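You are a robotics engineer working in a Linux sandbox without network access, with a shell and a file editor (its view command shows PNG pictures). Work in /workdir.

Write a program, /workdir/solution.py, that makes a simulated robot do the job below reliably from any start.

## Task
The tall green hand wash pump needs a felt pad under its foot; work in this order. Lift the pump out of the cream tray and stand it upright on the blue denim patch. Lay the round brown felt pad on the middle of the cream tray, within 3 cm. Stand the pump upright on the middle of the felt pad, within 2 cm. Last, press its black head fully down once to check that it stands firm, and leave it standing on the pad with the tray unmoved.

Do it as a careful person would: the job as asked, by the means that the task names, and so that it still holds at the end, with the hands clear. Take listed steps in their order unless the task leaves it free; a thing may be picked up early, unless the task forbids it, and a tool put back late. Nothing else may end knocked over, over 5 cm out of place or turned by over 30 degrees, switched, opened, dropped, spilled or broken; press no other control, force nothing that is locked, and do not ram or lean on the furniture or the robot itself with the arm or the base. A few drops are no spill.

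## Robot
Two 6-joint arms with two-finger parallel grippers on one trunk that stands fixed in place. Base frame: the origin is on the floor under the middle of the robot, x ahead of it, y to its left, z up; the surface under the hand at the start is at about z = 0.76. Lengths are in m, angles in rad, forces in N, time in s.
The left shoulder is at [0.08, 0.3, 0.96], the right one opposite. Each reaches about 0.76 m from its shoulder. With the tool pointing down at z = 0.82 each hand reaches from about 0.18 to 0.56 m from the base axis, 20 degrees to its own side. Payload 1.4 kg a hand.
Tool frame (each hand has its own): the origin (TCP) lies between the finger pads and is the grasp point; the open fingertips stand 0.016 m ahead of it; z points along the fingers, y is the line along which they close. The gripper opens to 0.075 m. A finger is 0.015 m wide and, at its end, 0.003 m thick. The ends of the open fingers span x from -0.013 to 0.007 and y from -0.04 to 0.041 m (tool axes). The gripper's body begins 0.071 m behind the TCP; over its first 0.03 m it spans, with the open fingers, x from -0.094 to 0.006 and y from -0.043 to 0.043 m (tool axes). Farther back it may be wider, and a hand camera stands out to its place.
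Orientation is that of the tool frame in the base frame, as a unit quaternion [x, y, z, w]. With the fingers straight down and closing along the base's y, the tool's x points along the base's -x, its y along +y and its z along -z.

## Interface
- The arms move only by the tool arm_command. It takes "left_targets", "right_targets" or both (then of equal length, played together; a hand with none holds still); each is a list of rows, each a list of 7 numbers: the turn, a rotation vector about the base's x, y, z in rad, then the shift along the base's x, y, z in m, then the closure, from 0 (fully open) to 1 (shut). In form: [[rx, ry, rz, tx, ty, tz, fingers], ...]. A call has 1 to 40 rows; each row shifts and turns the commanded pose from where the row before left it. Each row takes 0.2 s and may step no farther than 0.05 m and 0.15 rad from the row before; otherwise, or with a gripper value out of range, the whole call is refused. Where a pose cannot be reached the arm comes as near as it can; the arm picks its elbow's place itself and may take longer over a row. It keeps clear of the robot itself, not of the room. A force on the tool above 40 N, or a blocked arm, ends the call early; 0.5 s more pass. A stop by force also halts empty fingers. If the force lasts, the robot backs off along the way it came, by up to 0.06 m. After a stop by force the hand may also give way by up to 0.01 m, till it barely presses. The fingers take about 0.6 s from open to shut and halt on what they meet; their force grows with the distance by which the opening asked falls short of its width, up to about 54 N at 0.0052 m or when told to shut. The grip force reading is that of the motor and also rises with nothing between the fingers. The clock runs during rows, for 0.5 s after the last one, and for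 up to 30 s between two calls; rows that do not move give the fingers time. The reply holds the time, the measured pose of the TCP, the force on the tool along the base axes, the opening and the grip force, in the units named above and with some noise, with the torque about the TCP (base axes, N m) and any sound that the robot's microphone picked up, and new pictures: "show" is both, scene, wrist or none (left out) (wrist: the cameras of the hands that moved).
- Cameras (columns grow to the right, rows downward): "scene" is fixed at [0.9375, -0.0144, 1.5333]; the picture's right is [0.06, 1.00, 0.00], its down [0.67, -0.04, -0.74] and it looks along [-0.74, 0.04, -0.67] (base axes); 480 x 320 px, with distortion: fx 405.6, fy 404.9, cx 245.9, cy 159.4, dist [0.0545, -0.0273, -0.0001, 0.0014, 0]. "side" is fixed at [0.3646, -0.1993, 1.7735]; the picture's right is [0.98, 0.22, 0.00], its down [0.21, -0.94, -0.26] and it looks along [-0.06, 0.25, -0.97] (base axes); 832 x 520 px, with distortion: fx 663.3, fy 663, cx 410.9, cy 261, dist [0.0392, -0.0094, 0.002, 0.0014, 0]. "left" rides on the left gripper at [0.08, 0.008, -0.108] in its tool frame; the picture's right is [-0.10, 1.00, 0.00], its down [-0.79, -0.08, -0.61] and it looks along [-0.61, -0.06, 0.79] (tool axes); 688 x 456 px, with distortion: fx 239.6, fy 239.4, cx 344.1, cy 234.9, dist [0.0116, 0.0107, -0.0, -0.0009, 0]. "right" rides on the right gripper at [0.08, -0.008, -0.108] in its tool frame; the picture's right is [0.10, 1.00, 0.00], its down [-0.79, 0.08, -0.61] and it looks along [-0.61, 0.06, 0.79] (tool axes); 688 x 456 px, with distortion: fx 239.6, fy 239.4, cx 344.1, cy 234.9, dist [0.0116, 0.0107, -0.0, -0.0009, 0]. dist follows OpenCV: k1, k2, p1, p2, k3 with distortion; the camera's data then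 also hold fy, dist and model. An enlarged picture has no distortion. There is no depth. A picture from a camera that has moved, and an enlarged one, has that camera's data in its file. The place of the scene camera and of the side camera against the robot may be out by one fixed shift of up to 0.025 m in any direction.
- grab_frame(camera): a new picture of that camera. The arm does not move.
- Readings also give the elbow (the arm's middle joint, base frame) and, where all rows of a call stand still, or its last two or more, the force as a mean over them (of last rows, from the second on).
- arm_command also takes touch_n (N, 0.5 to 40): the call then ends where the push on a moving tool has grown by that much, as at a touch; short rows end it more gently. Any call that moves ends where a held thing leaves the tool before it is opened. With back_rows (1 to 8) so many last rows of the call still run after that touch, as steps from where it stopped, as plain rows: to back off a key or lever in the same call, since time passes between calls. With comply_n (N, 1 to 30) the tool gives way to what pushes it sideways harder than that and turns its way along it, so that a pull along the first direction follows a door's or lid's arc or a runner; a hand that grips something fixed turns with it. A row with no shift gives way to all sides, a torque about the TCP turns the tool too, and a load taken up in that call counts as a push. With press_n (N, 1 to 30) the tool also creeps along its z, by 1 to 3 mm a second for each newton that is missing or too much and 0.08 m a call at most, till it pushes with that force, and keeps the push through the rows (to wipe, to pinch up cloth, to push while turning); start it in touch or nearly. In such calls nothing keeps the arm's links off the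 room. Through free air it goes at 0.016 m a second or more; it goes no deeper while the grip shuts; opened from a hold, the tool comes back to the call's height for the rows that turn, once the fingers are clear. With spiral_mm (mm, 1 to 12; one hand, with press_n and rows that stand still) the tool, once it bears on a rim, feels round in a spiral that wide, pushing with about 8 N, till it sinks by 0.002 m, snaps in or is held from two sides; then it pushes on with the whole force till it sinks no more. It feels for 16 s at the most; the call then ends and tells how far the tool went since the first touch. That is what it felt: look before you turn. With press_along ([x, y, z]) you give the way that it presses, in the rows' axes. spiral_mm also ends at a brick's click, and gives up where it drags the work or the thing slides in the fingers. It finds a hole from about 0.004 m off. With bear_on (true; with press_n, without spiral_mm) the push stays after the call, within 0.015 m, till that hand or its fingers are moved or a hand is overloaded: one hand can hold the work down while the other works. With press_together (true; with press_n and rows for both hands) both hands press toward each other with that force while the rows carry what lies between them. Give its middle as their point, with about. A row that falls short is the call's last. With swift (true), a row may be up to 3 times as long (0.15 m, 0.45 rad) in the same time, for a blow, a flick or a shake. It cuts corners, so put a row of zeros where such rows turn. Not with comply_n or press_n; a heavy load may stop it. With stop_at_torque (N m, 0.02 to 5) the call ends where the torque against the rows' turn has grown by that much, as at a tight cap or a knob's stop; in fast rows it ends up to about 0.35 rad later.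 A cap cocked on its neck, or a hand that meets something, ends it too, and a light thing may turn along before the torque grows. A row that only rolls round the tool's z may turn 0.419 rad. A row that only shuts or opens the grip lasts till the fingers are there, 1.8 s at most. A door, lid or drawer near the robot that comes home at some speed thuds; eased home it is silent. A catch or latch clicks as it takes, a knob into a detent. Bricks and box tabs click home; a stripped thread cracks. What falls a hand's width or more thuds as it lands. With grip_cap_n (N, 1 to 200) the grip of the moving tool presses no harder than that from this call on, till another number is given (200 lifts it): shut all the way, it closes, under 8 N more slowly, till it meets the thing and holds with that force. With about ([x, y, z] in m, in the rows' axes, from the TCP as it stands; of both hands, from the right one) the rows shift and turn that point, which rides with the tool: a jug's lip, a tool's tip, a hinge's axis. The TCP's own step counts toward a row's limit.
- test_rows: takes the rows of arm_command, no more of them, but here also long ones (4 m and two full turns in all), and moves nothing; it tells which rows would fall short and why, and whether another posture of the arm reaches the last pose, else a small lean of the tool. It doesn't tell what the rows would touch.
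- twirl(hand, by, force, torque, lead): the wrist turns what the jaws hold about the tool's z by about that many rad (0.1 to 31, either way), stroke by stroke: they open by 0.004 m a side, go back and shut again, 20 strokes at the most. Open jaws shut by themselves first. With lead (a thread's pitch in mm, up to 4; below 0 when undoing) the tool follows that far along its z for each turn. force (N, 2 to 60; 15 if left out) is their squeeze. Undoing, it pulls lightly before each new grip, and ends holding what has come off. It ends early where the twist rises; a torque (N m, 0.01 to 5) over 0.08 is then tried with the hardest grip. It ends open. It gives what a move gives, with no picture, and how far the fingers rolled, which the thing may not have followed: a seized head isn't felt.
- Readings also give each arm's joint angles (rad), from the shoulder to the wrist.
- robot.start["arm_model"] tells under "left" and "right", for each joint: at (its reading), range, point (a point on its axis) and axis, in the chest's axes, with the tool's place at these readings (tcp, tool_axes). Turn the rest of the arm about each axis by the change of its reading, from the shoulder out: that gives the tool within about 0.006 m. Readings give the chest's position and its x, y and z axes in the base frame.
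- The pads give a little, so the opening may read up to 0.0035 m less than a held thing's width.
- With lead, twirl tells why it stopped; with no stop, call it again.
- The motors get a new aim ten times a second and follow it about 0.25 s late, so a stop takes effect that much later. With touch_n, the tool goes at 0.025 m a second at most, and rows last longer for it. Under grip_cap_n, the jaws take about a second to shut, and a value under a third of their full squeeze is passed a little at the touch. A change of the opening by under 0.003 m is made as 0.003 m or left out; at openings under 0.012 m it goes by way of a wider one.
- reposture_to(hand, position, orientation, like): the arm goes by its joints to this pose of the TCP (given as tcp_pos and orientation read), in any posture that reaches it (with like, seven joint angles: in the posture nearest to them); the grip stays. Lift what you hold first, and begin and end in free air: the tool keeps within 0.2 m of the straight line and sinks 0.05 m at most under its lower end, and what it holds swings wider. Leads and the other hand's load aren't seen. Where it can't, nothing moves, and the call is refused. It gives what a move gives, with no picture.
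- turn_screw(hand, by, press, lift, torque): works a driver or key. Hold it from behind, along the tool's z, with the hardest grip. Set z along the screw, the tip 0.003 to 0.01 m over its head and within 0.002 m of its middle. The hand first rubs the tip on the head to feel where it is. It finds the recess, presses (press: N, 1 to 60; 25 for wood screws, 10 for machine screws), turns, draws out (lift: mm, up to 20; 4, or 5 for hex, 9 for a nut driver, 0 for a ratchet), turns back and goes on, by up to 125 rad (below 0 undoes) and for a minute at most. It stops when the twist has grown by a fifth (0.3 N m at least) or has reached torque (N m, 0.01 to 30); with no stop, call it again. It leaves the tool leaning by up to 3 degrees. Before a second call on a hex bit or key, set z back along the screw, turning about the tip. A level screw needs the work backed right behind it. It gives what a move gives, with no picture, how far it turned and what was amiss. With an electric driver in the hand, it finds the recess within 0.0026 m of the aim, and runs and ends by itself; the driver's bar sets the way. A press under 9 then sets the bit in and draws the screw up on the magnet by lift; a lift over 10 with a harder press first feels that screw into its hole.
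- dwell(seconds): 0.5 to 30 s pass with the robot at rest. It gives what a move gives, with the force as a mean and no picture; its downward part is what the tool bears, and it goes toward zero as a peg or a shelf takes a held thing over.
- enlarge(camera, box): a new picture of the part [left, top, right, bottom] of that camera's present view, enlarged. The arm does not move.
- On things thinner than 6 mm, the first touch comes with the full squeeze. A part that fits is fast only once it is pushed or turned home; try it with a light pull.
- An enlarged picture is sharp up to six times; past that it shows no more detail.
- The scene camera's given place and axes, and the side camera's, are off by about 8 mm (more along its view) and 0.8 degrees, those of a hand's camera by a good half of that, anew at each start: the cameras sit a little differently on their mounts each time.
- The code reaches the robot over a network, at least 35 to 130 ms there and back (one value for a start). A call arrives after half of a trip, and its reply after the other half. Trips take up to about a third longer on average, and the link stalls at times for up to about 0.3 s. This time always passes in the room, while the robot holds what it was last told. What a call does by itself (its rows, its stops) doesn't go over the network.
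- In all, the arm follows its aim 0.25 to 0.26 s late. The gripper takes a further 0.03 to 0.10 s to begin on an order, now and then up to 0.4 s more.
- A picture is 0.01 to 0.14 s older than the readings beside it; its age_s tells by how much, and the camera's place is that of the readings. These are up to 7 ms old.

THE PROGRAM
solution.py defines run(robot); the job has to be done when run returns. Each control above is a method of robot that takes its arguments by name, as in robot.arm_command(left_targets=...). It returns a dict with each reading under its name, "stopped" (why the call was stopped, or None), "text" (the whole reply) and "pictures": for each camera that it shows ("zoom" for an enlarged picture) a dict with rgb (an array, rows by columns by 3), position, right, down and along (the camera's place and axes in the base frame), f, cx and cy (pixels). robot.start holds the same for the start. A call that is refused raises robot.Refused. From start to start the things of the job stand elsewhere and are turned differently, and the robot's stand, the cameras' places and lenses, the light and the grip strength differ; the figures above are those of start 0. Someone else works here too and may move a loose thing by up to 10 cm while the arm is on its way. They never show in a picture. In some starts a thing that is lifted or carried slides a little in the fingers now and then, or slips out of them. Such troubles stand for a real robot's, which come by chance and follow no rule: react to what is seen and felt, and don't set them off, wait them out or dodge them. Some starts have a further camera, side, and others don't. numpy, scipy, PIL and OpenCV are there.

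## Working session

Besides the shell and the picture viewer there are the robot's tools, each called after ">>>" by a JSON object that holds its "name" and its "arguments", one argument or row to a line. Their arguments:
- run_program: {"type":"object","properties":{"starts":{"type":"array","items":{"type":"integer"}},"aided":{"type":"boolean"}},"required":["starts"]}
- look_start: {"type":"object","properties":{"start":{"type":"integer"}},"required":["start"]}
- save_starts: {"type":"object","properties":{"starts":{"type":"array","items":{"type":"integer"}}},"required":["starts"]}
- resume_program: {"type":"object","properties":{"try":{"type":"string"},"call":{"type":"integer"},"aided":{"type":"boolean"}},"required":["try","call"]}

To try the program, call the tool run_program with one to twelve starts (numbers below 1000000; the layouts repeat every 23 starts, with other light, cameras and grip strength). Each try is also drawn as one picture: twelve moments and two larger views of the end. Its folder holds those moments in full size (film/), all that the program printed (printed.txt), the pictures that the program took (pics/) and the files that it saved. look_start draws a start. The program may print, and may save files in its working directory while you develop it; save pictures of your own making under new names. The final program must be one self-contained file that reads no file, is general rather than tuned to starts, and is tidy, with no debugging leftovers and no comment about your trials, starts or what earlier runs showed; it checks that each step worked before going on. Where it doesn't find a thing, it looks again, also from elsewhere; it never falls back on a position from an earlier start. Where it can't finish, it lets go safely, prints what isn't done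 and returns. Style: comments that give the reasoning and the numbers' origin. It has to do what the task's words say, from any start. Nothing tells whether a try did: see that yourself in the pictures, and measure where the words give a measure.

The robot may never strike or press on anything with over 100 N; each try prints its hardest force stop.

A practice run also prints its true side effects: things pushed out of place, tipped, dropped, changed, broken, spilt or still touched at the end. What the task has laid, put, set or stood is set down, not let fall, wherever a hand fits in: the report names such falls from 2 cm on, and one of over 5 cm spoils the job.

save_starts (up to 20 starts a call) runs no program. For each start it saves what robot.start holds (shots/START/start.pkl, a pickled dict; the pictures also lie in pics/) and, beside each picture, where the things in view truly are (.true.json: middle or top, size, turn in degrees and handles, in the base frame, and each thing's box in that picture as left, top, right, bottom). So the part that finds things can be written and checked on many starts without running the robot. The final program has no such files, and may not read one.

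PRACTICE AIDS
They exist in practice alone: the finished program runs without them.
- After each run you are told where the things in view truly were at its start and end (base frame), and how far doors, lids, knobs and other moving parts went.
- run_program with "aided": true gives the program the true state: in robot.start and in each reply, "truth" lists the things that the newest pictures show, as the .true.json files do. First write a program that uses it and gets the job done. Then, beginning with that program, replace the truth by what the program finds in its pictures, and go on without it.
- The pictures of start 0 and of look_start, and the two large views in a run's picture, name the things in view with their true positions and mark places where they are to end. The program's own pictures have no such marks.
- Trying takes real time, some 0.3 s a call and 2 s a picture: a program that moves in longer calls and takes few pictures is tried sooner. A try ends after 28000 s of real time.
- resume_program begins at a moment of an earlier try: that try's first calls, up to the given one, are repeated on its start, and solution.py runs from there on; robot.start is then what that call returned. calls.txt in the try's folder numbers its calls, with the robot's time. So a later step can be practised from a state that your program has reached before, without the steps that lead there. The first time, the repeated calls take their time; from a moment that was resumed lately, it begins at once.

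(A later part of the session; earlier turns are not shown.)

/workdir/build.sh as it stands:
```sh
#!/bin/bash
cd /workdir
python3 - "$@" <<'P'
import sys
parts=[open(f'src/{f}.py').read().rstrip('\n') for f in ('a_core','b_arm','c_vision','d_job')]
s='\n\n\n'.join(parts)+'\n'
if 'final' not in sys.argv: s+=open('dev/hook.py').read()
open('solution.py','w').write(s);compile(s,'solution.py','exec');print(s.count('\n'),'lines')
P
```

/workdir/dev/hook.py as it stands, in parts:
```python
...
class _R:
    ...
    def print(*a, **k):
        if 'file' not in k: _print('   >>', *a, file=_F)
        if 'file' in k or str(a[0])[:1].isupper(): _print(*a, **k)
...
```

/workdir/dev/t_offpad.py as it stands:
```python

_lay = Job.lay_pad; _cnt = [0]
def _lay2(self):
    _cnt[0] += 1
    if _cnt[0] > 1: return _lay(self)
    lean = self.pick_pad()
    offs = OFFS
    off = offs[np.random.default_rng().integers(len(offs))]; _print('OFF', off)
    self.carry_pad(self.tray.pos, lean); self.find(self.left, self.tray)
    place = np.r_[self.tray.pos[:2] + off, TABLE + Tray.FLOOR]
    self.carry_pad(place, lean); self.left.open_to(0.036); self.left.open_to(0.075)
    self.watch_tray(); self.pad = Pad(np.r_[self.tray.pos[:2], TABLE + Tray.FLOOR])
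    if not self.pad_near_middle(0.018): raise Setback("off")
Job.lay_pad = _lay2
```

>>> {"name": "run_program", "arguments": {
  "starts": [13,17,9,5],
  "aided": true
}}

```text
start 13: the program crashed; ended at 0 s after 0 calls; force stops 0; side effects: none; picture: runs/026_start13/film.png
truly, at the start (base frame, m): hand wash pump middle [0.435, 0.0, 0.84], turned 90.0 degrees; denim patch middle [0.432, -0.268, 0.763], its own corners [[0.519, -0.32, 0.763], [0.505, -0.203, 0.765], [0.348, -0.218, 0.763], [0.362, -0.335, 0.763]], 100% lying open; felt pad middle [0.36, 0.152, 0.762], turned 84.0 degrees; guest tray middle [0.435, 0.0, 0.777], turned 90.0 degrees; hand wash pump head middle [0.442, 0.0, 0.939], slid to -0.0 (shut 0.0, open 0.013); red wool cake middle [0.406, 0.35, 0.79], turned -90.0 degrees; wool winder crank middle [0.479, 0.51, 0.829], turned to 0.0 degrees (shut 0.0, open 180.0); sewing machine sew key middle [0.586, -0.448, 0.925], slid to -0.0 (shut 0.0, open 0.002); wool winder spindle middle [0.536, 0.51, 0.873], turned to 0.0 degrees (shut 0.0, open 90.0); sewing machine foot lifter middle [0.626, -0.403, 0.943], turned to 40.0 degrees (shut 0.0, open 40.0); sewing machine needle bar middle [0.614, -0.448, 0.88], slid to 0.0003 (shut 0.0, open 0.015); sewing machine presser foot middle [0.628, -0.448, 0.852], slid to 0.016 (shut 0.0, open 0.016); blue thread spool middle [0.666, -0.19, 0.781], turned 90.0 degrees; white bobbin middle [0.686, -0.27, 0.766], turned 90.0 degrees; brass thimble middle [0.626, -0.11, 0.771], turned 90.0 degrees; bare steel bobbin middle [0.736, -0.31, 0.766], turned 90.0 degrees
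truly, at the end (base frame, m): hand wash pump middle [0.435, 0.0, 0.84], turned 90.0 degrees; denim patch middle [0.432, -0.268, 0.763], its own corners [[0.519, -0.32, 0.763], [0.505, -0.203, 0.765], [0.348, -0.218, 0.763], [0.362, -0.335, 0.763]], 100% lying open; felt pad middle [0.36, 0.152, 0.762], turned 84.0 degrees; guest tray middle [0.435, 0.0, 0.777], turned 90.0 degrees; hand wash pump head middle [0.442, 0.0, 0.939], slid to -0.0 (shut 0.0, open 0.013); red wool cake middle [0.406, 0.35, 0.79], turned -90.0 degrees; wool winder crank middle [0.479, 0.51, 0.829], turned to 0.0 degrees (shut 0.0, open 180.0); sewing machine sew key middle [0.586, -0.448, 0.925], slid to -0.0 (shut 0.0, open 0.002); wool winder spindle middle [0.536, 0.51, 0.873], turned to 0.0 degrees (shut 0.0, open 90.0); sewing machine foot lifter middle [0.626, -0.403, 0.943], turned to 40.0 degrees (shut 0.0, open 40.0); sewing machine needle bar middle [0.614, -0.448, 0.88], slid to 0.0003 (shut 0.0, open 0.015); sewing machine presser foot middle [0.628, -0.448, 0.852], slid to 0.016 (shut 0.0, open 0.016); blue thread spool middle [0.666, -0.19, 0.781], turned 90.0 degrees; white bobbin middle [0.686, -0.27, 0.766], turned 90.0 degrees; brass thimble middle [0.626, -0.11, 0.771], turned 90.0 degrees; bare steel bobbin middle [0.736, -0.31, 0.766], turned 90.0 degrees
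truly, parts that move: hand wash pump head slides from 0 (shut) to 13 (open) mm: -0 at the start, -0 to -0 on the way, -0 at the end; wool winder crank turns from 0 (shut) to 180 (open) degrees: 0 at the start, 0 to 0 on the way, 0 at the end; sewing machine sew key slides from 0 (shut) to 2 (open) mm: -0 at the start, -0 to -0 on the way, -0 at the end; wool winder spindle turns from 0 (shut) to 90 (open) degrees: 0 at the start, 0 to 0 on the way, 0 at the end; sewing machine foot lifter turns from 0 (shut) to 40 (open) degrees: 40 at the start, 40 to 40 on the way, 40 at the end; sewing machine needle bar slides from 0 (shut) to 15 (open) mm: 0.3 at the start, 0.3 to 0.3 on the way, 0.3 at the end; sewing machine presser foot slides from 0 (shut) to 16 (open) mm: 16 at the start, 16 to 16 on the way, 16 at the end
Traceback (most recent call last):
  File "solution.py", line 1287, in <module>
    _tell(Job, 'tip_depth'); _tell(Job, 'spy'); _tell(Pump, 'collar_shift'); _tell(None, 'find_denim'); _tell(Job, 'pad_grip', 57.3); _tell(Job, 'pad_off_middle')
                                                                                                                                      ~~~~~^^^^^^^^^^^^^^^^^^^^^^^
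  File "solution.py", line 1282, in _tell
    f = getattr(cls, name) if cls else globals()[name]
        ~~~~~~~^^^^^^^^^^^
AttributeError: type object 'Job' has no attribute 'pad_off_middle'. Did you mean: 'pad_near_middle'?

start 17: the program crashed; ended at 0 s after 0 calls; force stops 0; side effects: none; picture: runs/026_start17/film.png
truly, at the start (base frame, m): hand wash pump middle [0.435, 0.05, 0.84], turned 90.0 degrees; denim patch middle [0.432, -0.218, 0.763], its own corners [[0.519, -0.27, 0.763], [0.505, -0.153, 0.765], [0.348, -0.168, 0.763], [0.362, -0.285, 0.763]], 100% lying open; felt pad middle [0.381, 0.285, 0.762], turned 72.0 degrees; guest tray middle [0.435, 0.05, 0.777], turned 90.0 degrees; hand wash pump head middle [0.442, 0.05, 0.939], slid to -0.0 (shut 0.0, open 0.013); red wool cake middle [0.406, 0.4, 0.79], turned -90.0 degrees; sewing machine sew key middle [0.586, -0.398, 0.925], slid to -0.0 (shut 0.0, open 0.002); sewing machine foot lifter middle [0.626, -0.353, 0.943], turned to 40.0 degrees (shut 0.0, open 40.0); sewing machine presser foot middle [0.628, -0.398, 0.852], slid to 0.016 (shut 0.0, open 0.016); wool winder crank middle [0.479, 0.56, 0.829], turned to 0.0 degrees (shut 0.0, open 180.0); wool winder spindle middle [0.536, 0.56, 0.873], turned to 0.0 degrees (shut 0.0, open 90.0); white bobbin middle [0.686, -0.22, 0.766], turned 90.0 degrees; blue thread spool middle [0.666, -0.14, 0.781], turned 90.0 degrees; sewing machine middle [0.626, -0.53, 0.899], turned -90.0 degrees; brass thimble middle [0.626, -0.06, 0.771], turned 90.0 degrees; button press ram middle [0.701, 0.129, 0.937], slid to 0.0 (shut 0.0, open 0.076)
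truly, at the end (base frame, m): hand wash pump middle [0.435, 0.05, 0.84], turned 90.0 degrees; denim patch middle [0.432, -0.218, 0.763], its own corners [[0.519, -0.27, 0.763], [0.505, -0.153, 0.765], [0.348, -0.168, 0.763], [0.362, -0.285, 0.763]], 100% lying open; felt pad middle [0.381, 0.285, 0.762], turned 72.0 degrees; guest tray middle [0.435, 0.05, 0.777], turned 90.0 degrees; hand wash pump head middle [0.442, 0.05, 0.939], slid to -0.0 (shut 0.0, open 0.013); red wool cake middle [0.406, 0.4, 0.79], turned -90.0 degrees; sewing machine sew key middle [0.586, -0.398, 0.925], slid to -0.0 (shut 0.0, open 0.002); sewing machine foot lifter middle [0.626, -0.353, 0.943], turned to 40.0 degrees (shut 0.0, open 40.0); sewing machine presser foot middle [0.628, -0.398, 0.852], slid to 0.016 (shut 0.0, open 0.016); wool winder crank middle [0.479, 0.56, 0.829], turned to 0.0 degrees (shut 0.0, open 180.0); wool winder spindle middle [0.536, 0.56, 0.873], turned to 0.0 degrees (shut 0.0, open 90.0); white bobbin middle [0.686, -0.22, 0.766], turned 90.0 degrees; blue thread spool middle [0.666, -0.14, 0.781], turned 90.0 degrees; sewing machine middle [0.626, -0.53, 0.899], turned -90.0 degrees; brass thimble middle [0.626, -0.06, 0.771], turned 90.0 degrees; button press ram middle [0.701, 0.129, 0.937], slid to 0.0 (shut 0.0, open 0.076)
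truly, parts that move: hand wash pump head slides from 0 (shut) to 13 (open) mm: -0 at the start, -0 to -0 on the way, -0 at the end; sewing machine sew key slides from 0 (shut) to 2 (open) mm: -0 at the start, -0 to -0 on the way, -0 at the end; sewing machine foot lifter turns from 0 (shut) to 40 (open) degrees: 40 at the start, 40 to 40 on the way, 40 at the end; sewing machine presser foot slides from 0 (shut) to 16 (open) mm: 16 at the start, 16 to 16 on the way, 16 at the end; wool winder crank turns from 0 (shut) to 180 (open) degrees: 0 at the start, 0 to 0 on the way, 0 at the end; wool winder spindle turns from 0 (shut) to 90 (open) degrees: 0 at the start, 0 to 0 on the way, 0 at the end; button press ram slides from 0 (shut) to 76 (open) mm: 0 at the start, 0 to 0 on the way, 0 at the end
Traceback (most recent call last):
  File "solution.py", line 1287, in <module>
    _tell(Job, 'tip_depth'); _tell(Job, 'spy'); _tell(Pump, 'collar_shift'); _tell(None, 'find_denim'); _tell(Job, 'pad_grip', 57.3); _tell(Job, 'pad_off_middle')
                                                                                                                                      ~~~~~^^^^^^^^^^^^^^^^^^^^^^^
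  File "solution.py", line 1282, in _tell
    f = getattr(cls, name) if cls else globals()[name]
        ~~~~~~~^^^^^^^^^^^
AttributeError: type object 'Job' has no attribute 'pad_off_middle'. Did you mean: 'pad_near_middle'?

start 9: the program crashed; ended at 0 s after 0 calls; force stops 0; side effects: none; picture: runs/026_start9/film.png
truly, at the start (base frame, m): hand wash pump middle [0.485, 0.05, 0.84], turned 90.0 degrees; denim patch middle [0.482, -0.218, 0.763], its own corners [[0.569, -0.27, 0.763], [0.555, -0.153, 0.765], [0.398, -0.168, 0.763], [0.412, -0.285, 0.763]], 100% lying open; felt pad middle [0.561, 0.25, 0.762], turned 0.0 degrees; guest tray middle [0.485, 0.05, 0.777], turned 90.0 degrees; hand wash pump head middle [0.492, 0.05, 0.939], slid to -0.0 (shut 0.0, open 0.013); red wool cake middle [0.456, 0.4, 0.79], turned -90.0 degrees; sewing machine sew key middle [0.636, -0.398, 0.925], slid to -0.0 (shut 0.0, open 0.002); sewing machine foot lifter middle [0.676, -0.353, 0.943], turned to 40.0 degrees (shut 0.0, open 40.0); wool winder crank middle [0.529, 0.56, 0.829], turned to 0.0 degrees (shut 0.0, open 180.0); sewing machine presser foot middle [0.678, -0.398, 0.852], slid to 0.016 (shut 0.0, open 0.016); wool winder spindle middle [0.586, 0.56, 0.873], turned to 0.0 degrees (shut 0.0, open 90.0); white bobbin middle [0.736, -0.22, 0.766], turned 90.0 degrees; blue thread spool middle [0.716, -0.14, 0.781], turned 90.0 degrees; sewing machine middle [0.676, -0.53, 0.899], turned -90.0 degrees; brass thimble middle [0.676, -0.06, 0.771], turned 90.0 degrees; button press ram middle [0.751, 0.129, 0.937], slid to 0.0 (shut 0.0, open 0.076)
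truly, at the end (base frame, m): hand wash pump middle [0.485, 0.05, 0.84], turned 90.0 degrees; denim patch middle [0.482, -0.218, 0.763], its own corners [[0.569, -0.27, 0.763], [0.555, -0.153, 0.765], [0.398, -0.168, 0.763], [0.412, -0.285, 0.763]], 100% lying open; felt pad middle [0.561, 0.25, 0.762], turned 0.0 degrees; guest tray middle [0.485, 0.05, 0.777], turned 90.0 degrees; hand wash pump head middle [0.492, 0.05, 0.939], slid to -0.0 (shut 0.0, open 0.013); red wool cake middle [0.456, 0.4, 0.79], turned -90.0 degrees; sewing machine sew key middle [0.636, -0.398, 0.925], slid to -0.0 (shut 0.0, open 0.002); sewing machine foot lifter middle [0.676, -0.353, 0.943], turned to 40.0 degrees (shut 0.0, open 40.0); wool winder crank middle [0.529, 0.56, 0.829], turned to 0.0 degrees (shut 0.0, open 180.0); sewing machine presser foot middle [0.678, -0.398, 0.852], slid to 0.016 (shut 0.0, open 0.016); wool winder spindle middle [0.586, 0.56, 0.873], turned to 0.0 degrees (shut 0.0, open 90.0); white bobbin middle [0.736, -0.22, 0.766], turned 90.0 degrees; blue thread spool middle [0.716, -0.14, 0.781], turned 90.0 degrees; sewing machine middle [0.676, -0.53, 0.899], turned -90.0 degrees; brass thimble middle [0.676, -0.06, 0.771], turned 90.0 degrees; button press ram middle [0.751, 0.129, 0.937], slid to 0.0 (shut 0.0, open 0.076)
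truly, parts that move: hand wash pump head slides from 0 (shut) to 13 (open) mm: -0 at the start, -0 to -0 on the way, -0 at the end; sewing machine sew key slides from 0 (shut) to 2 (open) mm: -0 at the start, -0 to -0 on the way, -0 at the end; sewing machine foot lifter turns from 0 (shut) to 40 (open) degrees: 40 at the start, 40 to 40 on the way, 40 at the end; wool winder crank turns from 0 (shut) to 180 (open) degrees: 0 at the start, 0 to 0 on the way, 0 at the end; sewing machine presser foot slides from 0 (shut) to 16 (open) mm: 16 at the start, 16 to 16 on the way, 16 at the end; wool winder spindle turns from 0 (shut) to 90 (open) degrees: 0 at the start, 0 to 0 on the way, 0 at the end; button press ram slides from 0 (shut) to 76 (open) mm: 0 at the start, 0 to 0 on the way, 0 at the end
Traceback (most recent call last):
  File "solution.py", line 1287, in <module>
    _tell(Job, 'tip_depth'); _tell(Job, 'spy'); _tell(Pump, 'collar_shift'); _tell(None, 'find_denim'); _tell(Job, 'pad_grip', 57.3); _tell(Job, 'pad_off_middle')
                                                                                                                                      ~~~~~^^^^^^^^^^^^^^^^^^^^^^^
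  File "solution.py", line 1282, in _tell
    f = getattr(cls, name) if cls else globals()[name]
        ~~~~~~~^^^^^^^^^^^
AttributeError: type object 'Job' has no attribute 'pad_off_middle'. Did you mean: 'pad_near_middle'?

start 5: the program crashed; ended at 0 s after 0 calls; force stops 0; side effects: none; picture: runs/026_start5/film.png
truly, at the start (base frame, m): hand wash pump middle [0.485, 0.05, 0.84], turned 90.0 degrees; denim patch middle [0.482, -0.218, 0.763], its own corners [[0.569, -0.27, 0.763], [0.555, -0.153, 0.765], [0.398, -0.168, 0.763], [0.412, -0.285, 0.763]], 100% lying open; felt pad middle [0.5, 0.219, 0.762], turned -129.0 degrees; guest tray middle [0.485, 0.05, 0.777], turned 90.0 degrees; hand wash pump head middle [0.492, 0.05, 0.939], slid to -0.0 (shut 0.0, open 0.013); red wool cake middle [0.456, 0.4, 0.79], turned -90.0 degrees; sewing machine sew key middle [0.636, -0.398, 0.925], slid to -0.0 (shut 0.0, open 0.002); sewing machine foot lifter middle [0.676, -0.353, 0.943], turned to 40.0 degrees (shut 0.0, open 40.0); wool winder crank middle [0.529, 0.56, 0.829], turned to 0.0 degrees (shut 0.0, open 180.0); sewing machine presser foot middle [0.678, -0.398, 0.852], slid to 0.016 (shut 0.0, open 0.016); wool winder spindle middle [0.586, 0.56, 0.873], turned to 0.0 degrees (shut 0.0, open 90.0); white bobbin middle [0.736, -0.22, 0.766], turned 90.0 degrees; blue thread spool middle [0.716, -0.14, 0.781], turned 90.0 degrees; sewing machine middle [0.676, -0.53, 0.899], turned -90.0 degrees; brass thimble middle [0.676, -0.06, 0.771], turned 90.0 degrees; button press ram middle [0.751, 0.129, 0.937], slid to 0.0 (shut 0.0, open 0.076)
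truly, at the end (base frame, m): hand wash pump middle [0.485, 0.05, 0.84], turned 90.0 degrees; denim patch middle [0.482, -0.218, 0.763], its own corners [[0.569, -0.27, 0.763], [0.555, -0.153, 0.765], [0.398, -0.168, 0.763], [0.412, -0.285, 0.763]], 100% lying open; felt pad middle [0.5, 0.219, 0.762], turned -129.0 degrees; guest tray middle [0.485, 0.05, 0.777], turned 90.0 degrees; hand wash pump head middle [0.492, 0.05, 0.939], slid to -0.0 (shut 0.0, open 0.013); red wool cake middle [0.456, 0.4, 0.79], turned -90.0 degrees; sewing machine sew key middle [0.636, -0.398, 0.925], slid to -0.0 (shut 0.0, open 0.002); sewing machine foot lifter middle [0.676, -0.353, 0.943], turned to 40.0 degrees (shut 0.0, open 40.0); wool winder crank middle [0.529, 0.56, 0.829], turned to 0.0 degrees (shut 0.0, open 180.0); sewing machine presser foot middle [0.678, -0.398, 0.852], slid to 0.016 (shut 0.0, open 0.016); wool winder spindle middle [0.586, 0.56, 0.873], turned to 0.0 degrees (shut 0.0, open 90.0); white bobbin middle [0.736, -0.22, 0.766], turned 90.0 degrees; blue thread spool middle [0.716, -0.14, 0.781], turned 90.0 degrees; sewing machine middle [0.676, -0.53, 0.899], turned -90.0 degrees; brass thimble middle [0.676, -0.06, 0.771], turned 90.0 degrees; button press ram middle [0.751, 0.129, 0.937], slid to 0.0 (shut 0.0, open 0.076)
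truly, parts that move: hand wash pump head slides from 0 (shut) to 13 (open) mm: -0 at the start, -0 to -0 on the way, -0 at the end; sewing machine sew key slides from 0 (shut) to 2 (open) mm: -0 at the start, -0 to -0 on the way, -0 at the end; sewing machine foot lifter turns from 0 (shut) to 40 (open) degrees: 40 at the start, 40 to 40 on the way, 40 at the end; wool winder crank turns from 0 (shut) to 180 (open) degrees: 0 at the start, 0 to 0 on the way, 0 at the end; sewing machine presser foot slides from 0 (shut) to 16 (open) mm: 16 at the start, 16 to 16 on the way, 16 at the end; wool winder spindle turns from 0 (shut) to 90 (open) degrees: 0 at the start, 0 to 0 on the way, 0 at the end; button press ram slides from 0 (shut) to 76 (open) mm: 0 at the start, 0 to 0 on the way, 0 at the end
Traceback (most recent call last):
  File "solution.py", line 1287, in <module>
    _tell(Job, 'tip_depth'); _tell(Job, 'spy'); _tell(Pump, 'collar_shift'); _tell(None, 'find_denim'); _tell(Job, 'pad_grip', 57.3); _tell(Job, 'pad_off_middle')
                                                                                                                                      ~~~~~^^^^^^^^^^^^^^^^^^^^^^^
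  File "solution.py", line 1282, in _tell
    f = getattr(cls, name) if cls else globals()[name]
        ~~~~~~~^^^^^^^^^^^
AttributeError: type object 'Job' has no attribute 'pad_off_middle'. Did you mean: 'pad_near_middle'?
```

```bash
cd /workdir && sed -i "s/; _tell(Job, 'pad_off_middle')//" dev/hook.py && grep -n "pad_off_middle" -r dev src | head; ./build.sh && cat dev/t_offpad.py >> solution.py && echo "OFFS=[(-0.042,0),(-0.04,0.08),(-0.04,0.04)]" >> solution.py && mkdir -p /tmp/imp && cd /tmp/imp && python3 -c "import runpy; print(runpy.run_path('/workdir/solution.py')['run'])"
```

```text
dev/health.py:10:    print(d.split('/')[-1],' '.join('%s %.2f'%(k,min(v)) for k,v in sup.items()),'NF',nf,'off',np.round(f('pad_off_middle')),'spies',t.count('>> spy'),'depth',np.round(dep[:1]+dep[-3:],1),len(dep),'tilt',tilt,'collar',[c and round(c) for c in col],'SB',t.count('Setback'),'stops',t.count('STOPPED'),'reach',t.count('out of reach'), 'snd',re.findall(r'heard (.*)',t))
1301 lines
<function run at 0x7f99d6ca0d60>
```

>>> {"name": "run_program", "arguments": {
  "starts": [13,17,9,5],
  "aided": true
}}

```text
start 13: the program ran to its end; ended at 267 s after 230 calls; force stops 0; side effects: none; picture: runs/027_start13/film.png
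truly, at the start (base frame, m): hand wash pump middle [0.435, 0.0, 0.84], turned 90.0 degrees; denim patch middle [0.432, -0.268, 0.763], its own corners [[0.519, -0.32, 0.763], [0.505, -0.203, 0.765], [0.348, -0.218, 0.763], [0.362, -0.335, 0.763]], 100% lying open; felt pad middle [0.36, 0.152, 0.762], turned 84.0 degrees; guest tray middle [0.435, 0.0, 0.777], turned 90.0 degrees; hand wash pump head middle [0.442, 0.0, 0.939], slid to -0.0 (shut 0.0, open 0.013); red wool cake middle [0.406, 0.35, 0.79], turned -90.0 degrees; wool winder crank middle [0.479, 0.51, 0.829], turned to 0.0 degrees (shut 0.0, open 180.0); sewing machine sew key middle [0.586, -0.448, 0.925], slid to -0.0 (shut 0.0, open 0.002); wool winder spindle middle [0.536, 0.51, 0.873], turned to 0.0 degrees (shut 0.0, open 90.0); sewing machine foot lifter middle [0.626, -0.403, 0.943], turned to 40.0 degrees (shut 0.0, open 40.0); sewing machine needle bar middle [0.614, -0.448, 0.88], slid to 0.0003 (shut 0.0, open 0.015); sewing machine presser foot middle [0.628, -0.448, 0.852], slid to 0.016 (shut 0.0, open 0.016); blue thread spool middle [0.666, -0.19, 0.781], turned 90.0 degrees; white bobbin middle [0.686, -0.27, 0.766], turned 90.0 degrees; brass thimble middle [0.626, -0.11, 0.771], turned 90.0 degrees; bare steel bobbin middle [0.736, -0.31, 0.766], turned 90.0 degrees
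truly, at the end (base frame, m): hand wash pump middle [0.431, 0.005, 0.844], turned 90.0 degrees; denim patch middle [0.432, -0.268, 0.763], its own corners [[0.519, -0.32, 0.763], [0.505, -0.203, 0.765], [0.348, -0.218, 0.763], [0.362, -0.335, 0.763]], 100% lying open; felt pad middle [0.43, 0.003, 0.766], turned 76.0 degrees; guest tray middle [0.436, -0.006, 0.777], turned 91.0 degrees; hand wash pump head middle [0.438, 0.006, 0.943], slid to -0.0 (shut 0.0, open 0.013); red wool cake middle [0.406, 0.35, 0.79], turned -90.0 degrees; button press lever middle [0.629, 0.048, 1.082], turned to 0.0 degrees (shut 0.0, open 66.0); brass thimble middle [0.626, -0.11, 0.771], turned 90.0 degrees; button press ram middle [0.701, 0.079, 0.937], slid to 0.0 (shut 0.0, open 0.076); blue thread spool middle [0.666, -0.19, 0.781], turned 90.0 degrees; sewing machine foot lifter middle [0.626, -0.403, 0.943], turned to 40.0 degrees (shut 0.0, open 40.0); sewing machine sew key middle [0.586, -0.448, 0.925], slid to -0.0 (shut 0.0, open 0.002)
truly, parts that move: hand wash pump head slides from 0 (shut) to 13 (open) mm: -0 at the start, -0 to 13 on the way, -0 at the end; wool winder crank turns from 0 (shut) to 180 (open) degrees: 0 at the start, 0 to 0 on the way, 0 at the end; sewing machine sew key slides from 0 (shut) to 2 (open) mm: -0 at the start, -0 to -0 on the way, -0 at the end; wool winder spindle turns from 0 (shut) to 90 (open) degrees: 0 at the start, 0 to 0 on the way, 0 at the end; sewing machine foot lifter turns from 0 (shut) to 40 (open) degrees: 40 at the start, 40 to 40 on the way, 40 at the end; sewing machine needle bar slides from 0 (shut) to 15 (open) mm: 0.3 at the start, 0.3 to 0.3 on the way, 0.3 at the end; sewing machine presser foot slides from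 0 (shut) to 16 (open) mm: 16 at the start, 16 to 16 on the way, 16 at the end; button press lever turns from 0 (shut) to 66 (open) degrees: 0 at the start, 0 to 0 on the way, 0 at the end
OFF (-0.04, 0.08)
Setback: off.
Finished.
calls 230 pics 68 time 266.6

start 17: the program ran to its end; ended at 255 s after 222 calls; force stops 0; side effects: none; picture: runs/027_start17/film.png
truly, at the start (base frame, m): hand wash pump middle [0.435, 0.05, 0.84], turned 90.0 degrees; denim patch middle [0.432, -0.218, 0.763], its own corners [[0.519, -0.27, 0.763], [0.505, -0.153, 0.765], [0.348, -0.168, 0.763], [0.362, -0.285, 0.763]], 100% lying open; felt pad middle [0.381, 0.285, 0.762], turned 72.0 degrees; guest tray middle [0.435, 0.05, 0.777], turned 90.0 degrees; hand wash pump head middle [0.442, 0.05, 0.939], slid to -0.0 (shut 0.0, open 0.013); red wool cake middle [0.406, 0.4, 0.79], turned -90.0 degrees; sewing machine sew key middle [0.586, -0.398, 0.925], slid to -0.0 (shut 0.0, open 0.002); sewing machine foot lifter middle [0.626, -0.353, 0.943], turned to 40.0 degrees (shut 0.0, open 40.0); sewing machine presser foot middle [0.628, -0.398, 0.852], slid to 0.016 (shut 0.0, open 0.016); wool winder crank middle [0.479, 0.56, 0.829], turned to 0.0 degrees (shut 0.0, open 180.0); wool winder spindle middle [0.536, 0.56, 0.873], turned to 0.0 degrees (shut 0.0, open 90.0); white bobbin middle [0.686, -0.22, 0.766], turned 90.0 degrees; blue thread spool middle [0.666, -0.14, 0.781], turned 90.0 degrees; sewing machine middle [0.626, -0.53, 0.899], turned -90.0 degrees; brass thimble middle [0.626, -0.06, 0.771], turned 90.0 degrees; button press ram middle [0.701, 0.129, 0.937], slid to 0.0 (shut 0.0, open 0.076)
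truly, at the end (base frame, m): hand wash pump middle [0.431, 0.056, 0.844], turned 101.0 degrees; denim patch middle [0.432, -0.218, 0.763], its own corners [[0.519, -0.27, 0.763], [0.505, -0.153, 0.765], [0.348, -0.168, 0.763], [0.362, -0.285, 0.763]], 100% lying open; felt pad middle [0.435, 0.055, 0.766], turned -4.0 degrees; guest tray middle [0.435, 0.05, 0.777], turned 90.0 degrees; hand wash pump head middle [0.438, 0.058, 0.943], slid to -0.0 (shut 0.0, open 0.013); red wool cake middle [0.406, 0.4, 0.79], turned -90.0 degrees; button press lever middle [0.629, 0.098, 1.082], turned to 0.0 degrees (shut 0.0, open 66.0); brass thimble middle [0.626, -0.06, 0.771], turned 90.0 degrees; blue thread spool middle [0.666, -0.14, 0.781], turned 90.0 degrees; sewing machine foot lifter middle [0.626, -0.353, 0.943], turned to 40.0 degrees (shut 0.0, open 40.0); sewing machine sew key middle [0.586, -0.398, 0.925], slid to -0.0 (shut 0.0, open 0.002); button press ram middle [0.701, 0.129, 0.937], slid to 0.0 (shut 0.0, open 0.076)
truly, parts that move: hand wash pump head slides from 0 (shut) to 13 (open) mm: -0 at the start, -0 to 13 on the way, -0 at the end; sewing machine sew key slides from 0 (shut) to 2 (open) mm: -0 at the start, -0 to -0 on the way, -0 at the end; sewing machine foot lifter turns from 0 (shut) to 40 (open) degrees: 40 at the start, 40 to 40 on the way, 40 at the end; sewing machine presser foot slides from 0 (shut) to 16 (open) mm: 16 at the start, 16 to 16 on the way, 16 at the end; wool winder crank turns from 0 (shut) to 180 (open) degrees: 0 at the start, 0 to 0 on the way, 0 at the end; wool winder spindle turns from 0 (shut) to 90 (open) degrees: 0 at the start, 0 to 0 on the way, 0 at the end; button press ram slides from 0 (shut) to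 76 (open) mm: 0 at the start, 0 to 0 on the way, 0 at the end; button press lever turns from 0 (shut) to 66 (open) degrees: 0 at the start, 0 to 0 on the way, 0 at the end
OFF (-0.042, 0)
Setback: off.
Finished.
calls 222 pics 67 time 254.5

start 9: the program ran to its end; ended at 262 s after 212 calls; force stops 0; side effects: none; picture: runs/027_start9/film.png
truly, at the start (base frame, m): hand wash pump middle [0.485, 0.05, 0.84], turned 90.0 degrees; denim patch middle [0.482, -0.218, 0.763], its own corners [[0.569, -0.27, 0.763], [0.555, -0.153, 0.765], [0.398, -0.168, 0.763], [0.412, -0.285, 0.763]], 100% lying open; felt pad middle [0.561, 0.25, 0.762], turned 0.0 degrees; guest tray middle [0.485, 0.05, 0.777], turned 90.0 degrees; hand wash pump head middle [0.492, 0.05, 0.939], slid to -0.0 (shut 0.0, open 0.013); red wool cake middle [0.456, 0.4, 0.79], turned -90.0 degrees; sewing machine sew key middle [0.636, -0.398, 0.925], slid to -0.0 (shut 0.0, open 0.002); sewing machine foot lifter middle [0.676, -0.353, 0.943], turned to 40.0 degrees (shut 0.0, open 40.0); wool winder crank middle [0.529, 0.56, 0.829], turned to 0.0 degrees (shut 0.0, open 180.0); sewing machine presser foot middle [0.678, -0.398, 0.852], slid to 0.016 (shut 0.0, open 0.016); wool winder spindle middle [0.586, 0.56, 0.873], turned to 0.0 degrees (shut 0.0, open 90.0); white bobbin middle [0.736, -0.22, 0.766], turned 90.0 degrees; blue thread spool middle [0.716, -0.14, 0.781], turned 90.0 degrees; sewing machine middle [0.676, -0.53, 0.899], turned -90.0 degrees; brass thimble middle [0.676, -0.06, 0.771], turned 90.0 degrees; button press ram middle [0.751, 0.129, 0.937], slid to 0.0 (shut 0.0, open 0.076)
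truly, at the end (base frame, m): hand wash pump middle [0.482, 0.048, 0.844], turned 91.0 degrees; denim patch middle [0.482, -0.218, 0.763], its own corners [[0.569, -0.27, 0.763], [0.555, -0.153, 0.765], [0.398, -0.168, 0.763], [0.412, -0.285, 0.763]], 100% lying open; felt pad middle [0.485, 0.048, 0.766], turned -65.0 degrees; guest tray middle [0.486, 0.048, 0.777], turned 90.0 degrees; hand wash pump head middle [0.489, 0.048, 0.943], slid to -0.0 (shut 0.0, open 0.013); red wool cake middle [0.456, 0.4, 0.79], turned -90.0 degrees; button press lever middle [0.679, 0.098, 1.082], turned to 0.0 degrees (shut 0.0, open 66.0); brass thimble middle [0.676, -0.06, 0.771], turned 90.0 degrees; blue thread spool middle [0.716, -0.14, 0.781], turned 90.0 degrees; button press ram middle [0.751, 0.129, 0.937], slid to 0.0 (shut 0.0, open 0.076); sewing machine foot lifter middle [0.676, -0.353, 0.943], turned to 40.0 degrees (shut 0.0, open 40.0); sewing machine sew key middle [0.636, -0.398, 0.925], slid to -0.0 (shut 0.0, open 0.002)
truly, parts that move: hand wash pump head slides from 0 (shut) to 13 (open) mm: -0 at the start, -0 to 13 on the way, -0 at the end; sewing machine sew key slides from 0 (shut) to 2 (open) mm: -0 at the start, -0 to -0 on the way, -0 at the end; sewing machine foot lifter turns from 0 (shut) to 40 (open) degrees: 40 at the start, 40 to 40 on the way, 40 at the end; wool winder crank turns from 0 (shut) to 180 (open) degrees: 0 at the start, 0 to 0 on the way, 0 at the end; sewing machine presser foot slides from 0 (shut) to 16 (open) mm: 16 at the start, 16 to 16 on the way, 16 at the end; wool winder spindle turns from 0 (shut) to 90 (open) degrees: 0 at the start, 0 to 0 on the way, 0 at the end; button press ram slides from 0 (shut) to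 76 (open) mm: 0 at the start, 0 to 0 on the way, 0 at the end; button press lever turns from 0 (shut) to 66 (open) degrees: 0 at the start, 0 to 0 on the way, 0 at the end
OFF (-0.04, 0.08)
Setback: off.
Finished.
calls 212 pics 66 time 261.4

start 5: the program ran to its end; ended at 246 s after 214 calls; force stops 0; side effects: none; picture: runs/027_start5/film.png
truly, at the start (base frame, m): hand wash pump middle [0.485, 0.05, 0.84], turned 90.0 degrees; denim patch middle [0.482, -0.218, 0.763], its own corners [[0.569, -0.27, 0.763], [0.555, -0.153, 0.765], [0.398, -0.168, 0.763], [0.412, -0.285, 0.763]], 100% lying open; felt pad middle [0.5, 0.219, 0.762], turned -129.0 degrees; guest tray middle [0.485, 0.05, 0.777], turned 90.0 degrees; hand wash pump head middle [0.492, 0.05, 0.939], slid to -0.0 (shut 0.0, open 0.013); red wool cake middle [0.456, 0.4, 0.79], turned -90.0 degrees; sewing machine sew key middle [0.636, -0.398, 0.925], slid to -0.0 (shut 0.0, open 0.002); sewing machine foot lifter middle [0.676, -0.353, 0.943], turned to 40.0 degrees (shut 0.0, open 40.0); wool winder crank middle [0.529, 0.56, 0.829], turned to 0.0 degrees (shut 0.0, open 180.0); sewing machine presser foot middle [0.678, -0.398, 0.852], slid to 0.016 (shut 0.0, open 0.016); wool winder spindle middle [0.586, 0.56, 0.873], turned to 0.0 degrees (shut 0.0, open 90.0); white bobbin middle [0.736, -0.22, 0.766], turned 90.0 degrees; blue thread spool middle [0.716, -0.14, 0.781], turned 90.0 degrees; sewing machine middle [0.676, -0.53, 0.899], turned -90.0 degrees; brass thimble middle [0.676, -0.06, 0.771], turned 90.0 degrees; button press ram middle [0.751, 0.129, 0.937], slid to 0.0 (shut 0.0, open 0.076)
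truly, at the end (base frame, m): hand wash pump middle [0.485, 0.051, 0.844], turned 90.0 degrees; denim patch middle [0.482, -0.218, 0.763], its own corners [[0.569, -0.27, 0.763], [0.555, -0.153, 0.765], [0.398, -0.168, 0.763], [0.412, -0.285, 0.763]], 100% lying open; felt pad middle [0.486, 0.05, 0.766], turned -150.0 degrees; guest tray middle [0.485, 0.05, 0.777], turned 90.0 degrees; hand wash pump head middle [0.492, 0.052, 0.943], slid to -0.0 (shut 0.0, open 0.013); red wool cake middle [0.456, 0.4, 0.79], turned -90.0 degrees; button press lever middle [0.679, 0.098, 1.082], turned to 0.0 degrees (shut 0.0, open 66.0); brass thimble middle [0.676, -0.06, 0.771], turned 90.0 degrees; blue thread spool middle [0.716, -0.14, 0.781], turned 90.0 degrees; button press ram middle [0.751, 0.129, 0.937], slid to 0.0 (shut 0.0, open 0.076); sewing machine foot lifter middle [0.676, -0.353, 0.943], turned to 40.0 degrees (shut 0.0, open 40.0); sewing machine sew key middle [0.636, -0.398, 0.925], slid to -0.0 (shut 0.0, open 0.002)
truly, parts that move: hand wash pump head slides from 0 (shut) to 13 (open) mm: -0 at the start, -0 to 13 on the way, -0 at the end; sewing machine sew key slides from 0 (shut) to 2 (open) mm: -0 at the start, -0 to -0 on the way, -0 at the end; sewing machine foot lifter turns from 0 (shut) to 40 (open) degrees: 40 at the start, 40 to 40 on the way, 40 at the end; wool winder crank turns from 0 (shut) to 180 (open) degrees: 0 at the start, 0 to 0 on the way, 0 at the end; sewing machine presser foot slides from 0 (shut) to 16 (open) mm: 16 at the start, 16 to 16 on the way, 16 at the end; wool winder spindle turns from 0 (shut) to 90 (open) degrees: 0 at the start, 0 to 0 on the way, 0 at the end; button press ram slides from 0 (shut) to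 76 (open) mm: 0 at the start, 0 to 0 on the way, 0 at the end; button press lever turns from 0 (shut) to 66 (open) degrees: 0 at the start, 0 to 0 on the way, 0 at the end
OFF (-0.04, 0.04)
Setback: off.
Finished.
calls 214 pics 67 time 245.5
```

```bash
cd /workdir && ls -d runs/02[6-9]* runs/03* 2>/dev/null; for d in runs/027_*; do echo "## $d"; awk '/Setback: off/{f=1} f' $d/trace.txt | awk '/== pump_to_pad/{exit} {print}' | grep -E "pad_grip|PIC left|locate Pad|l grip" | cut -c1-120 | head -24; done
```

```text
runs/026_start13
runs/026_start17
runs/026_start5
runs/026_start9
runs/027_start13
runs/027_start17
runs/027_start5
runs/027_start9
## runs/027_start13
83 l grip 0.00 w 75.0 0.0 at [337.5 -19.4 984.3]
85 PIC left foot [ 426.2 -272.   764. ] tilt [1. 0.]/0 pad [390  77 766] tray [435   0] denim [ 432 -268] 
     locate Pad NOT FOUND moved [0. 0. 0.] dtcp [0. 0. 0.] [0. 0. 0.]
87 PIC left foot [ 426.2 -272.   764. ] tilt [1. 0.]/0 pad [390  77 766] tray [435   0] denim [ 432 -268] 
     locate Pad NOT FOUND moved [0. 0. 0.] dtcp [0. 0. 0.] [0. 0. 0.]
89 PIC left foot [ 426.2 -272.   764. ] tilt [1. 0.]/0 pad [390  77 766] tray [435   0] denim [ 432 -268] 
     locate Pad NOT FOUND moved [0. 0. 0.] dtcp [0. 0. 0.] [0. 0. 0.]
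91 PIC left foot [ 426.2 -272.   764. ] tilt [1. 0.]/0 pad [390  77 766] tray [435   0] denim [ 432 -268] 
     locate Pad NOT FOUND moved [0. 0. 0.] dtcp [0. 0. 0.] [0. 0. 0.]
93 PIC left foot [ 426.2 -272.   764. ] tilt [1. 0.]/0 pad [390  77 766] tray [435   0] denim [ 432 -268] 
     locate Pad NOT FOUND moved [0. 0. 0.] dtcp [0. 0. 0.] [0. 0. 0.]
95 PIC left foot [ 426.2 -272.   764. ] tilt [1. 0.]/0 pad [390  77 766] tray [435   0] denim [ 432 -268] 
     locate Pad 0.88/28 [387.7  72.  763.9] tilt [ 0. -0.] moved [-36.   75.3  -0.1] dtcp [-1.5  0.7  5.6] [-0.3 -0.4  0
== pad_grip
   >> pad_grip [ 8. 40.]
96 l grip 0.41 w 45.1 0.1 at [388.5  26.  973.7]
99 PIC left foot [ 426.2 -272.   764. ] tilt [1. 0.]/0 pad [390  77 766] tray [435   0] denim [ 432 -268] 
     locate Pad 0.69/22 [391.4  73.6 763.9] tilt [ 0. -0.] moved [ 2.3 -2.1 -0.1] dtcp [ 0.8 -0.6  2.9] [-0.2 -0.3  0. ]
106 PIC left foot [ 426.2 -272.   764. ] tilt [1. 0.]/0 pad [390  77 766] tray [435   0] denim [ 432 -268] 
     locate Pad NOT FOUND moved [0. 0. 0.] dtcp [0. 0. 0.] [0. 0. 0.]
116 l grip 1.00 w 25.3 6.8 at [393.5  74.2 782.6]
121 PIC left foot [ 426.2 -272.   764. ] tilt [1. 0.]/0 pad [432   9 803] tray [436  -7] denim [ 432 -268] 
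123 PIC left foot [ 426.2 -272.   764. ] tilt [1. 0.]/0 pad [301 107 947] tray [436  -7] denim [ 432 -268] 
144 l grip 0.52 w 35.4 0.2 at [428.3  -2.9 784.6]
## runs/027_start17
80 l grip 0.00 w 74.9 0.0 at [335.5 -17.1 983.1]
82 PIC left foot [ 433. -218.  764.] tilt [0. 0.]/0 pad [388  53 766] tray [435  50] denim [ 432 -218] 
     locate Pad NOT FOUND moved [0. 0. 0.] dtcp [0. 0. 0.] [0. 0. 0.]
84 PIC left foot [ 433. -218.  764.] tilt [0. 0.]/0 pad [388  53 766] tray [435  50] denim [ 432 -218] 
     locate Pad NOT FOUND moved [0. 0. 0.] dtcp [0. 0. 0.] [0. 0. 0.]
86 PIC left foot [ 433. -218.  764.] tilt [0. 0.]/0 pad [388  53 766] tray [435  50] denim [ 432 -218] 
     locate Pad NOT FOUND moved [0. 0. 0.] dtcp [0. 0. 0.] [0. 0. 0.]
88 PIC left foot [ 433. -218.  764.] tilt [0. 0.]/0 pad [388  53 766] tray [435  50] denim [ 432 -218] 
     locate Pad NOT FOUND moved [0. 0. 0.] dtcp [0. 0. 0.] [0. 0. 0.]
90 PIC left foot [ 433. -218.  764.] tilt [0. 0.]/0 pad [388  53 766] tray [435  50] denim [ 432 -218] 
     locate Pad NOT FOUND moved [0. 0. 0.] dtcp [0. 0. 0.] [0. 0. 0.]
92 PIC left foot [ 433. -218.  764.] tilt [0. 0.]/0 pad [388  53 766] tray [435  50] denim [ 432 -218] 
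     locate Pad 1.00/32 [391.3  55.  763.9] tilt [ 0. -0.] moved [-45.2   4.3  -0.1] dtcp [-1.2  0.5  6. ] [-0.5 -0.3 -0
== pad_grip
   >> pad_grip [ 8. 40.]
93 l grip 0.41 w 44.9 0.1 at [418.9  59.  971. ]
96 PIC left foot [ 433. -218.  764.] tilt [0. 0.]/0 pad [388  53 766] tray [435  50] denim [ 432 -218] 
     locate Pad 0.62/20 [390.2  51.9 763.9] tilt [ 0. -0.] moved [ 3.2 -5.7 -0.1] dtcp [ 1.1 -0.8  2.6] [-0.2 -0.3 -0. ]
99 PIC left foot [ 433. -218.  764.] tilt [0. 0.]/0 pad [388  53 766] tray [435  50] denim [ 432 -218] 
     locate Pad NOT FOUND moved [0. 0. 0.] dtcp [0. 0. 0.] [0. 0. 0.]
108 l grip 1.00 w 25.7 9.0 at [387.6  53.4 783.8]
112 PIC left foot [ 433. -218.  764.] tilt [0. 0.]/0 pad [431  54 805] tray [435  50] denim [ 432 -218] 
135 l grip 0.52 w 35.9 0.1 at [432.1  56.8 784.1]
137 l grip 0.00 w 74.9 0.0 at [431.1  58.6 834.5]
## runs/027_start5
80 l grip 0.00 w 74.9 0.0 at [335.1 -17.8 982.4]
82 PIC left foot [ 480.2 -221.8  764. ] tilt [1. 1.]/1 pad [441  90 766] tray [485  50] denim [ 482 -218] 
     locate Pad NOT FOUND moved [0. 0. 0.] dtcp [0. 0. 0.] [0. 0. 0.]
84 PIC left foot [ 480.2 -221.8  764. ] tilt [1. 1.]/1 pad [441  90 766] tray [485  50] denim [ 482 -218] 
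     locate Pad NOT FOUND moved [0. 0. 0.] dtcp [0. 0. 0.] [0. 0. 0.]
85 PIC left foot [ 480.2 -221.8  764. ] tilt [1. 1.]/1 pad [441  90 766] tray [485  50] denim [ 482 -218] 
     locate Pad NOT FOUND moved [0. 0. 0.] dtcp [0. 0. 0.] [0. 0. 0.]
87 PIC left foot [ 480.2 -221.8  764. ] tilt [1. 1.]/1 pad [441  90 766] tray [485  50] denim [ 482 -218] 
     locate Pad NOT FOUND moved [0. 0. 0.] dtcp [0. 0. 0.] [0. 0. 0.]
89 PIC left foot [ 480.2 -221.8  764. ] tilt [1. 1.]/1 pad [441  90 766] tray [485  50] denim [ 482 -218] 
     locate Pad NOT FOUND moved [0. 0. 0.] dtcp [0. 0. 0.] [0. 0. 0.]
91 PIC left foot [ 480.2 -221.8  764. ] tilt [1. 1.]/1 pad [441  90 766] tray [485  50] denim [ 482 -218] 
     locate Pad 1.00/32 [428.1  89.3 764. ] tilt [ 0. -0.] moved [-41.9  37.9  -0. ] dtcp [-1.   0.3  4.1] [-0.3 -0.3  0
== pad_grip
   >> pad_grip [ 8. 20.]
92 l grip 0.41 w 45.0 0.1 at [421.9  73.2 974.1]
94 PIC left foot [ 480.2 -221.8  764. ] tilt [1. 1.]/1 pad [441  90 766] tray [485  50] denim [ 482 -218] 
     locate Pad 0.72/23 [428.8  91.1 763.9] tilt [ 0. -0.] moved [ 0.2 -0.6 -0.1] dtcp [ 0.2 -0.2  2.3] [-0.  -0.2  0.1]
96 PIC left foot [ 480.2 -221.8  764. ] tilt [1. 1.]/1 pad [441  90 766] tray [485  50] denim [ 482 -218] 
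     locate Pad 0.56/18 [428.5  90.7 763.9] tilt [ 0. -0.] moved [-0.3 -0.4 -0. ] dtcp [-0.   0.1  0.5] [ 0. -0.  0.]
103 l grip 1.00 w 26.0 8.2 at [428.7  90.3 782.9]
107 PIC left foot [ 480.2 -221.8  764. ] tilt [1. 1.]/1 pad [485  57 804] tray [485  50] denim [ 482 -218] 
122 l grip 0.52 w 35.9 0.0 at [465.8  51.  785.7]
124 l grip 0.00 w 74.9 0.0 at [464.2  51.5 829.5]
## runs/027_start9
81 l grip 0.00 w 74.8 0.0 at [339.3 -20.2 983.2]
83 PIC left foot [ 489.2 -217.8  764. ] tilt [1. 1.]/1 pad [447 131 766] tray [485  50] denim [ 482 -218] 
     locate Pad NOT FOUND moved [0. 0. 0.] dtcp [0. 0. 0.] [0. 0. 0.]
85 PIC left foot [ 489.2 -217.8  764. ] tilt [1. 1.]/1 pad [447 131 766] tray [485  50] denim [ 482 -218] 
     locate Pad NOT FOUND moved [0. 0. 0.] dtcp [0. 0. 0.] [0. 0. 0.]
86 PIC left foot [ 489.2 -217.8  764. ] tilt [1. 1.]/1 pad [447 131 766] tray [485  50] denim [ 482 -218] 
     locate Pad NOT FOUND moved [0. 0. 0.] dtcp [0. 0. 0.] [0. 0. 0.]
88 PIC left foot [ 489.2 -217.8  764. ] tilt [1. 1.]/1 pad [447 131 766] tray [485  50] denim [ 482 -218] 
     locate Pad NOT FOUND moved [0. 0. 0.] dtcp [0. 0. 0.] [0. 0. 0.]
90 PIC left foot [ 489.2 -217.8  764. ] tilt [1. 1.]/1 pad [447 131 766] tray [485  50] denim [ 482 -218] 
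     locate Pad NOT FOUND moved [0. 0. 0.] dtcp [0. 0. 0.] [0. 0. 0.]
92 PIC left foot [ 489.2 -217.8  764. ] tilt [1. 1.]/1 pad [447 131 766] tray [485  50] denim [ 482 -218] 
     locate Pad 1.00/32 [440.4 132.5 763.9] tilt [ 0. -0.] moved [-37.1  82.9  -0.1] dtcp [-1.2  0.2  4.7] [-0.1 -0.4  0
== pad_grip
   >> pad_grip [ 8. 40.]
93 l grip 0.41 w 44.8 0.0 at [422.4  78.2 974.7]
95 PIC left foot [ 489.2 -217.8  764. ] tilt [1. 1.]/1 pad [447 131 766] tray [485  50] denim [ 482 -218] 
     locate Pad 0.97/31 [439.6 129.4 764. ] tilt [0. 0.] moved [ 0.4 -2.5 -0. ] dtcp [ 0.5 -0.1  2. ] [-0.1 -0.2  0. ]
100 PIC left foot [ 489.2 -217.8  764. ] tilt [1. 1.]/1 pad [447 131 766] tray [485  50] denim [ 482 -218] 
     locate Pad 0.75/24 [440.8 128.3 763.9] tilt [0. 0.] moved [ 1.2 -1.1 -0. ] dtcp [0.  0.1 0.3] [ 0. -0.  0.]
111 l grip 1.00 w 25.7 11.3 at [443.2 128.4 782.3]
115 PIC left foot [ 489.2 -217.8  764. ] tilt [1. 1.]/1 pad [484  62 805] tray [486  48] denim [ 482 -218] 
124 l grip 0.52 w 35.6 0.0 at [472.5  44.6 788.2]
126 l grip 0.00 w 74.5 0.0 at [472.9  45.7 833.4]
```

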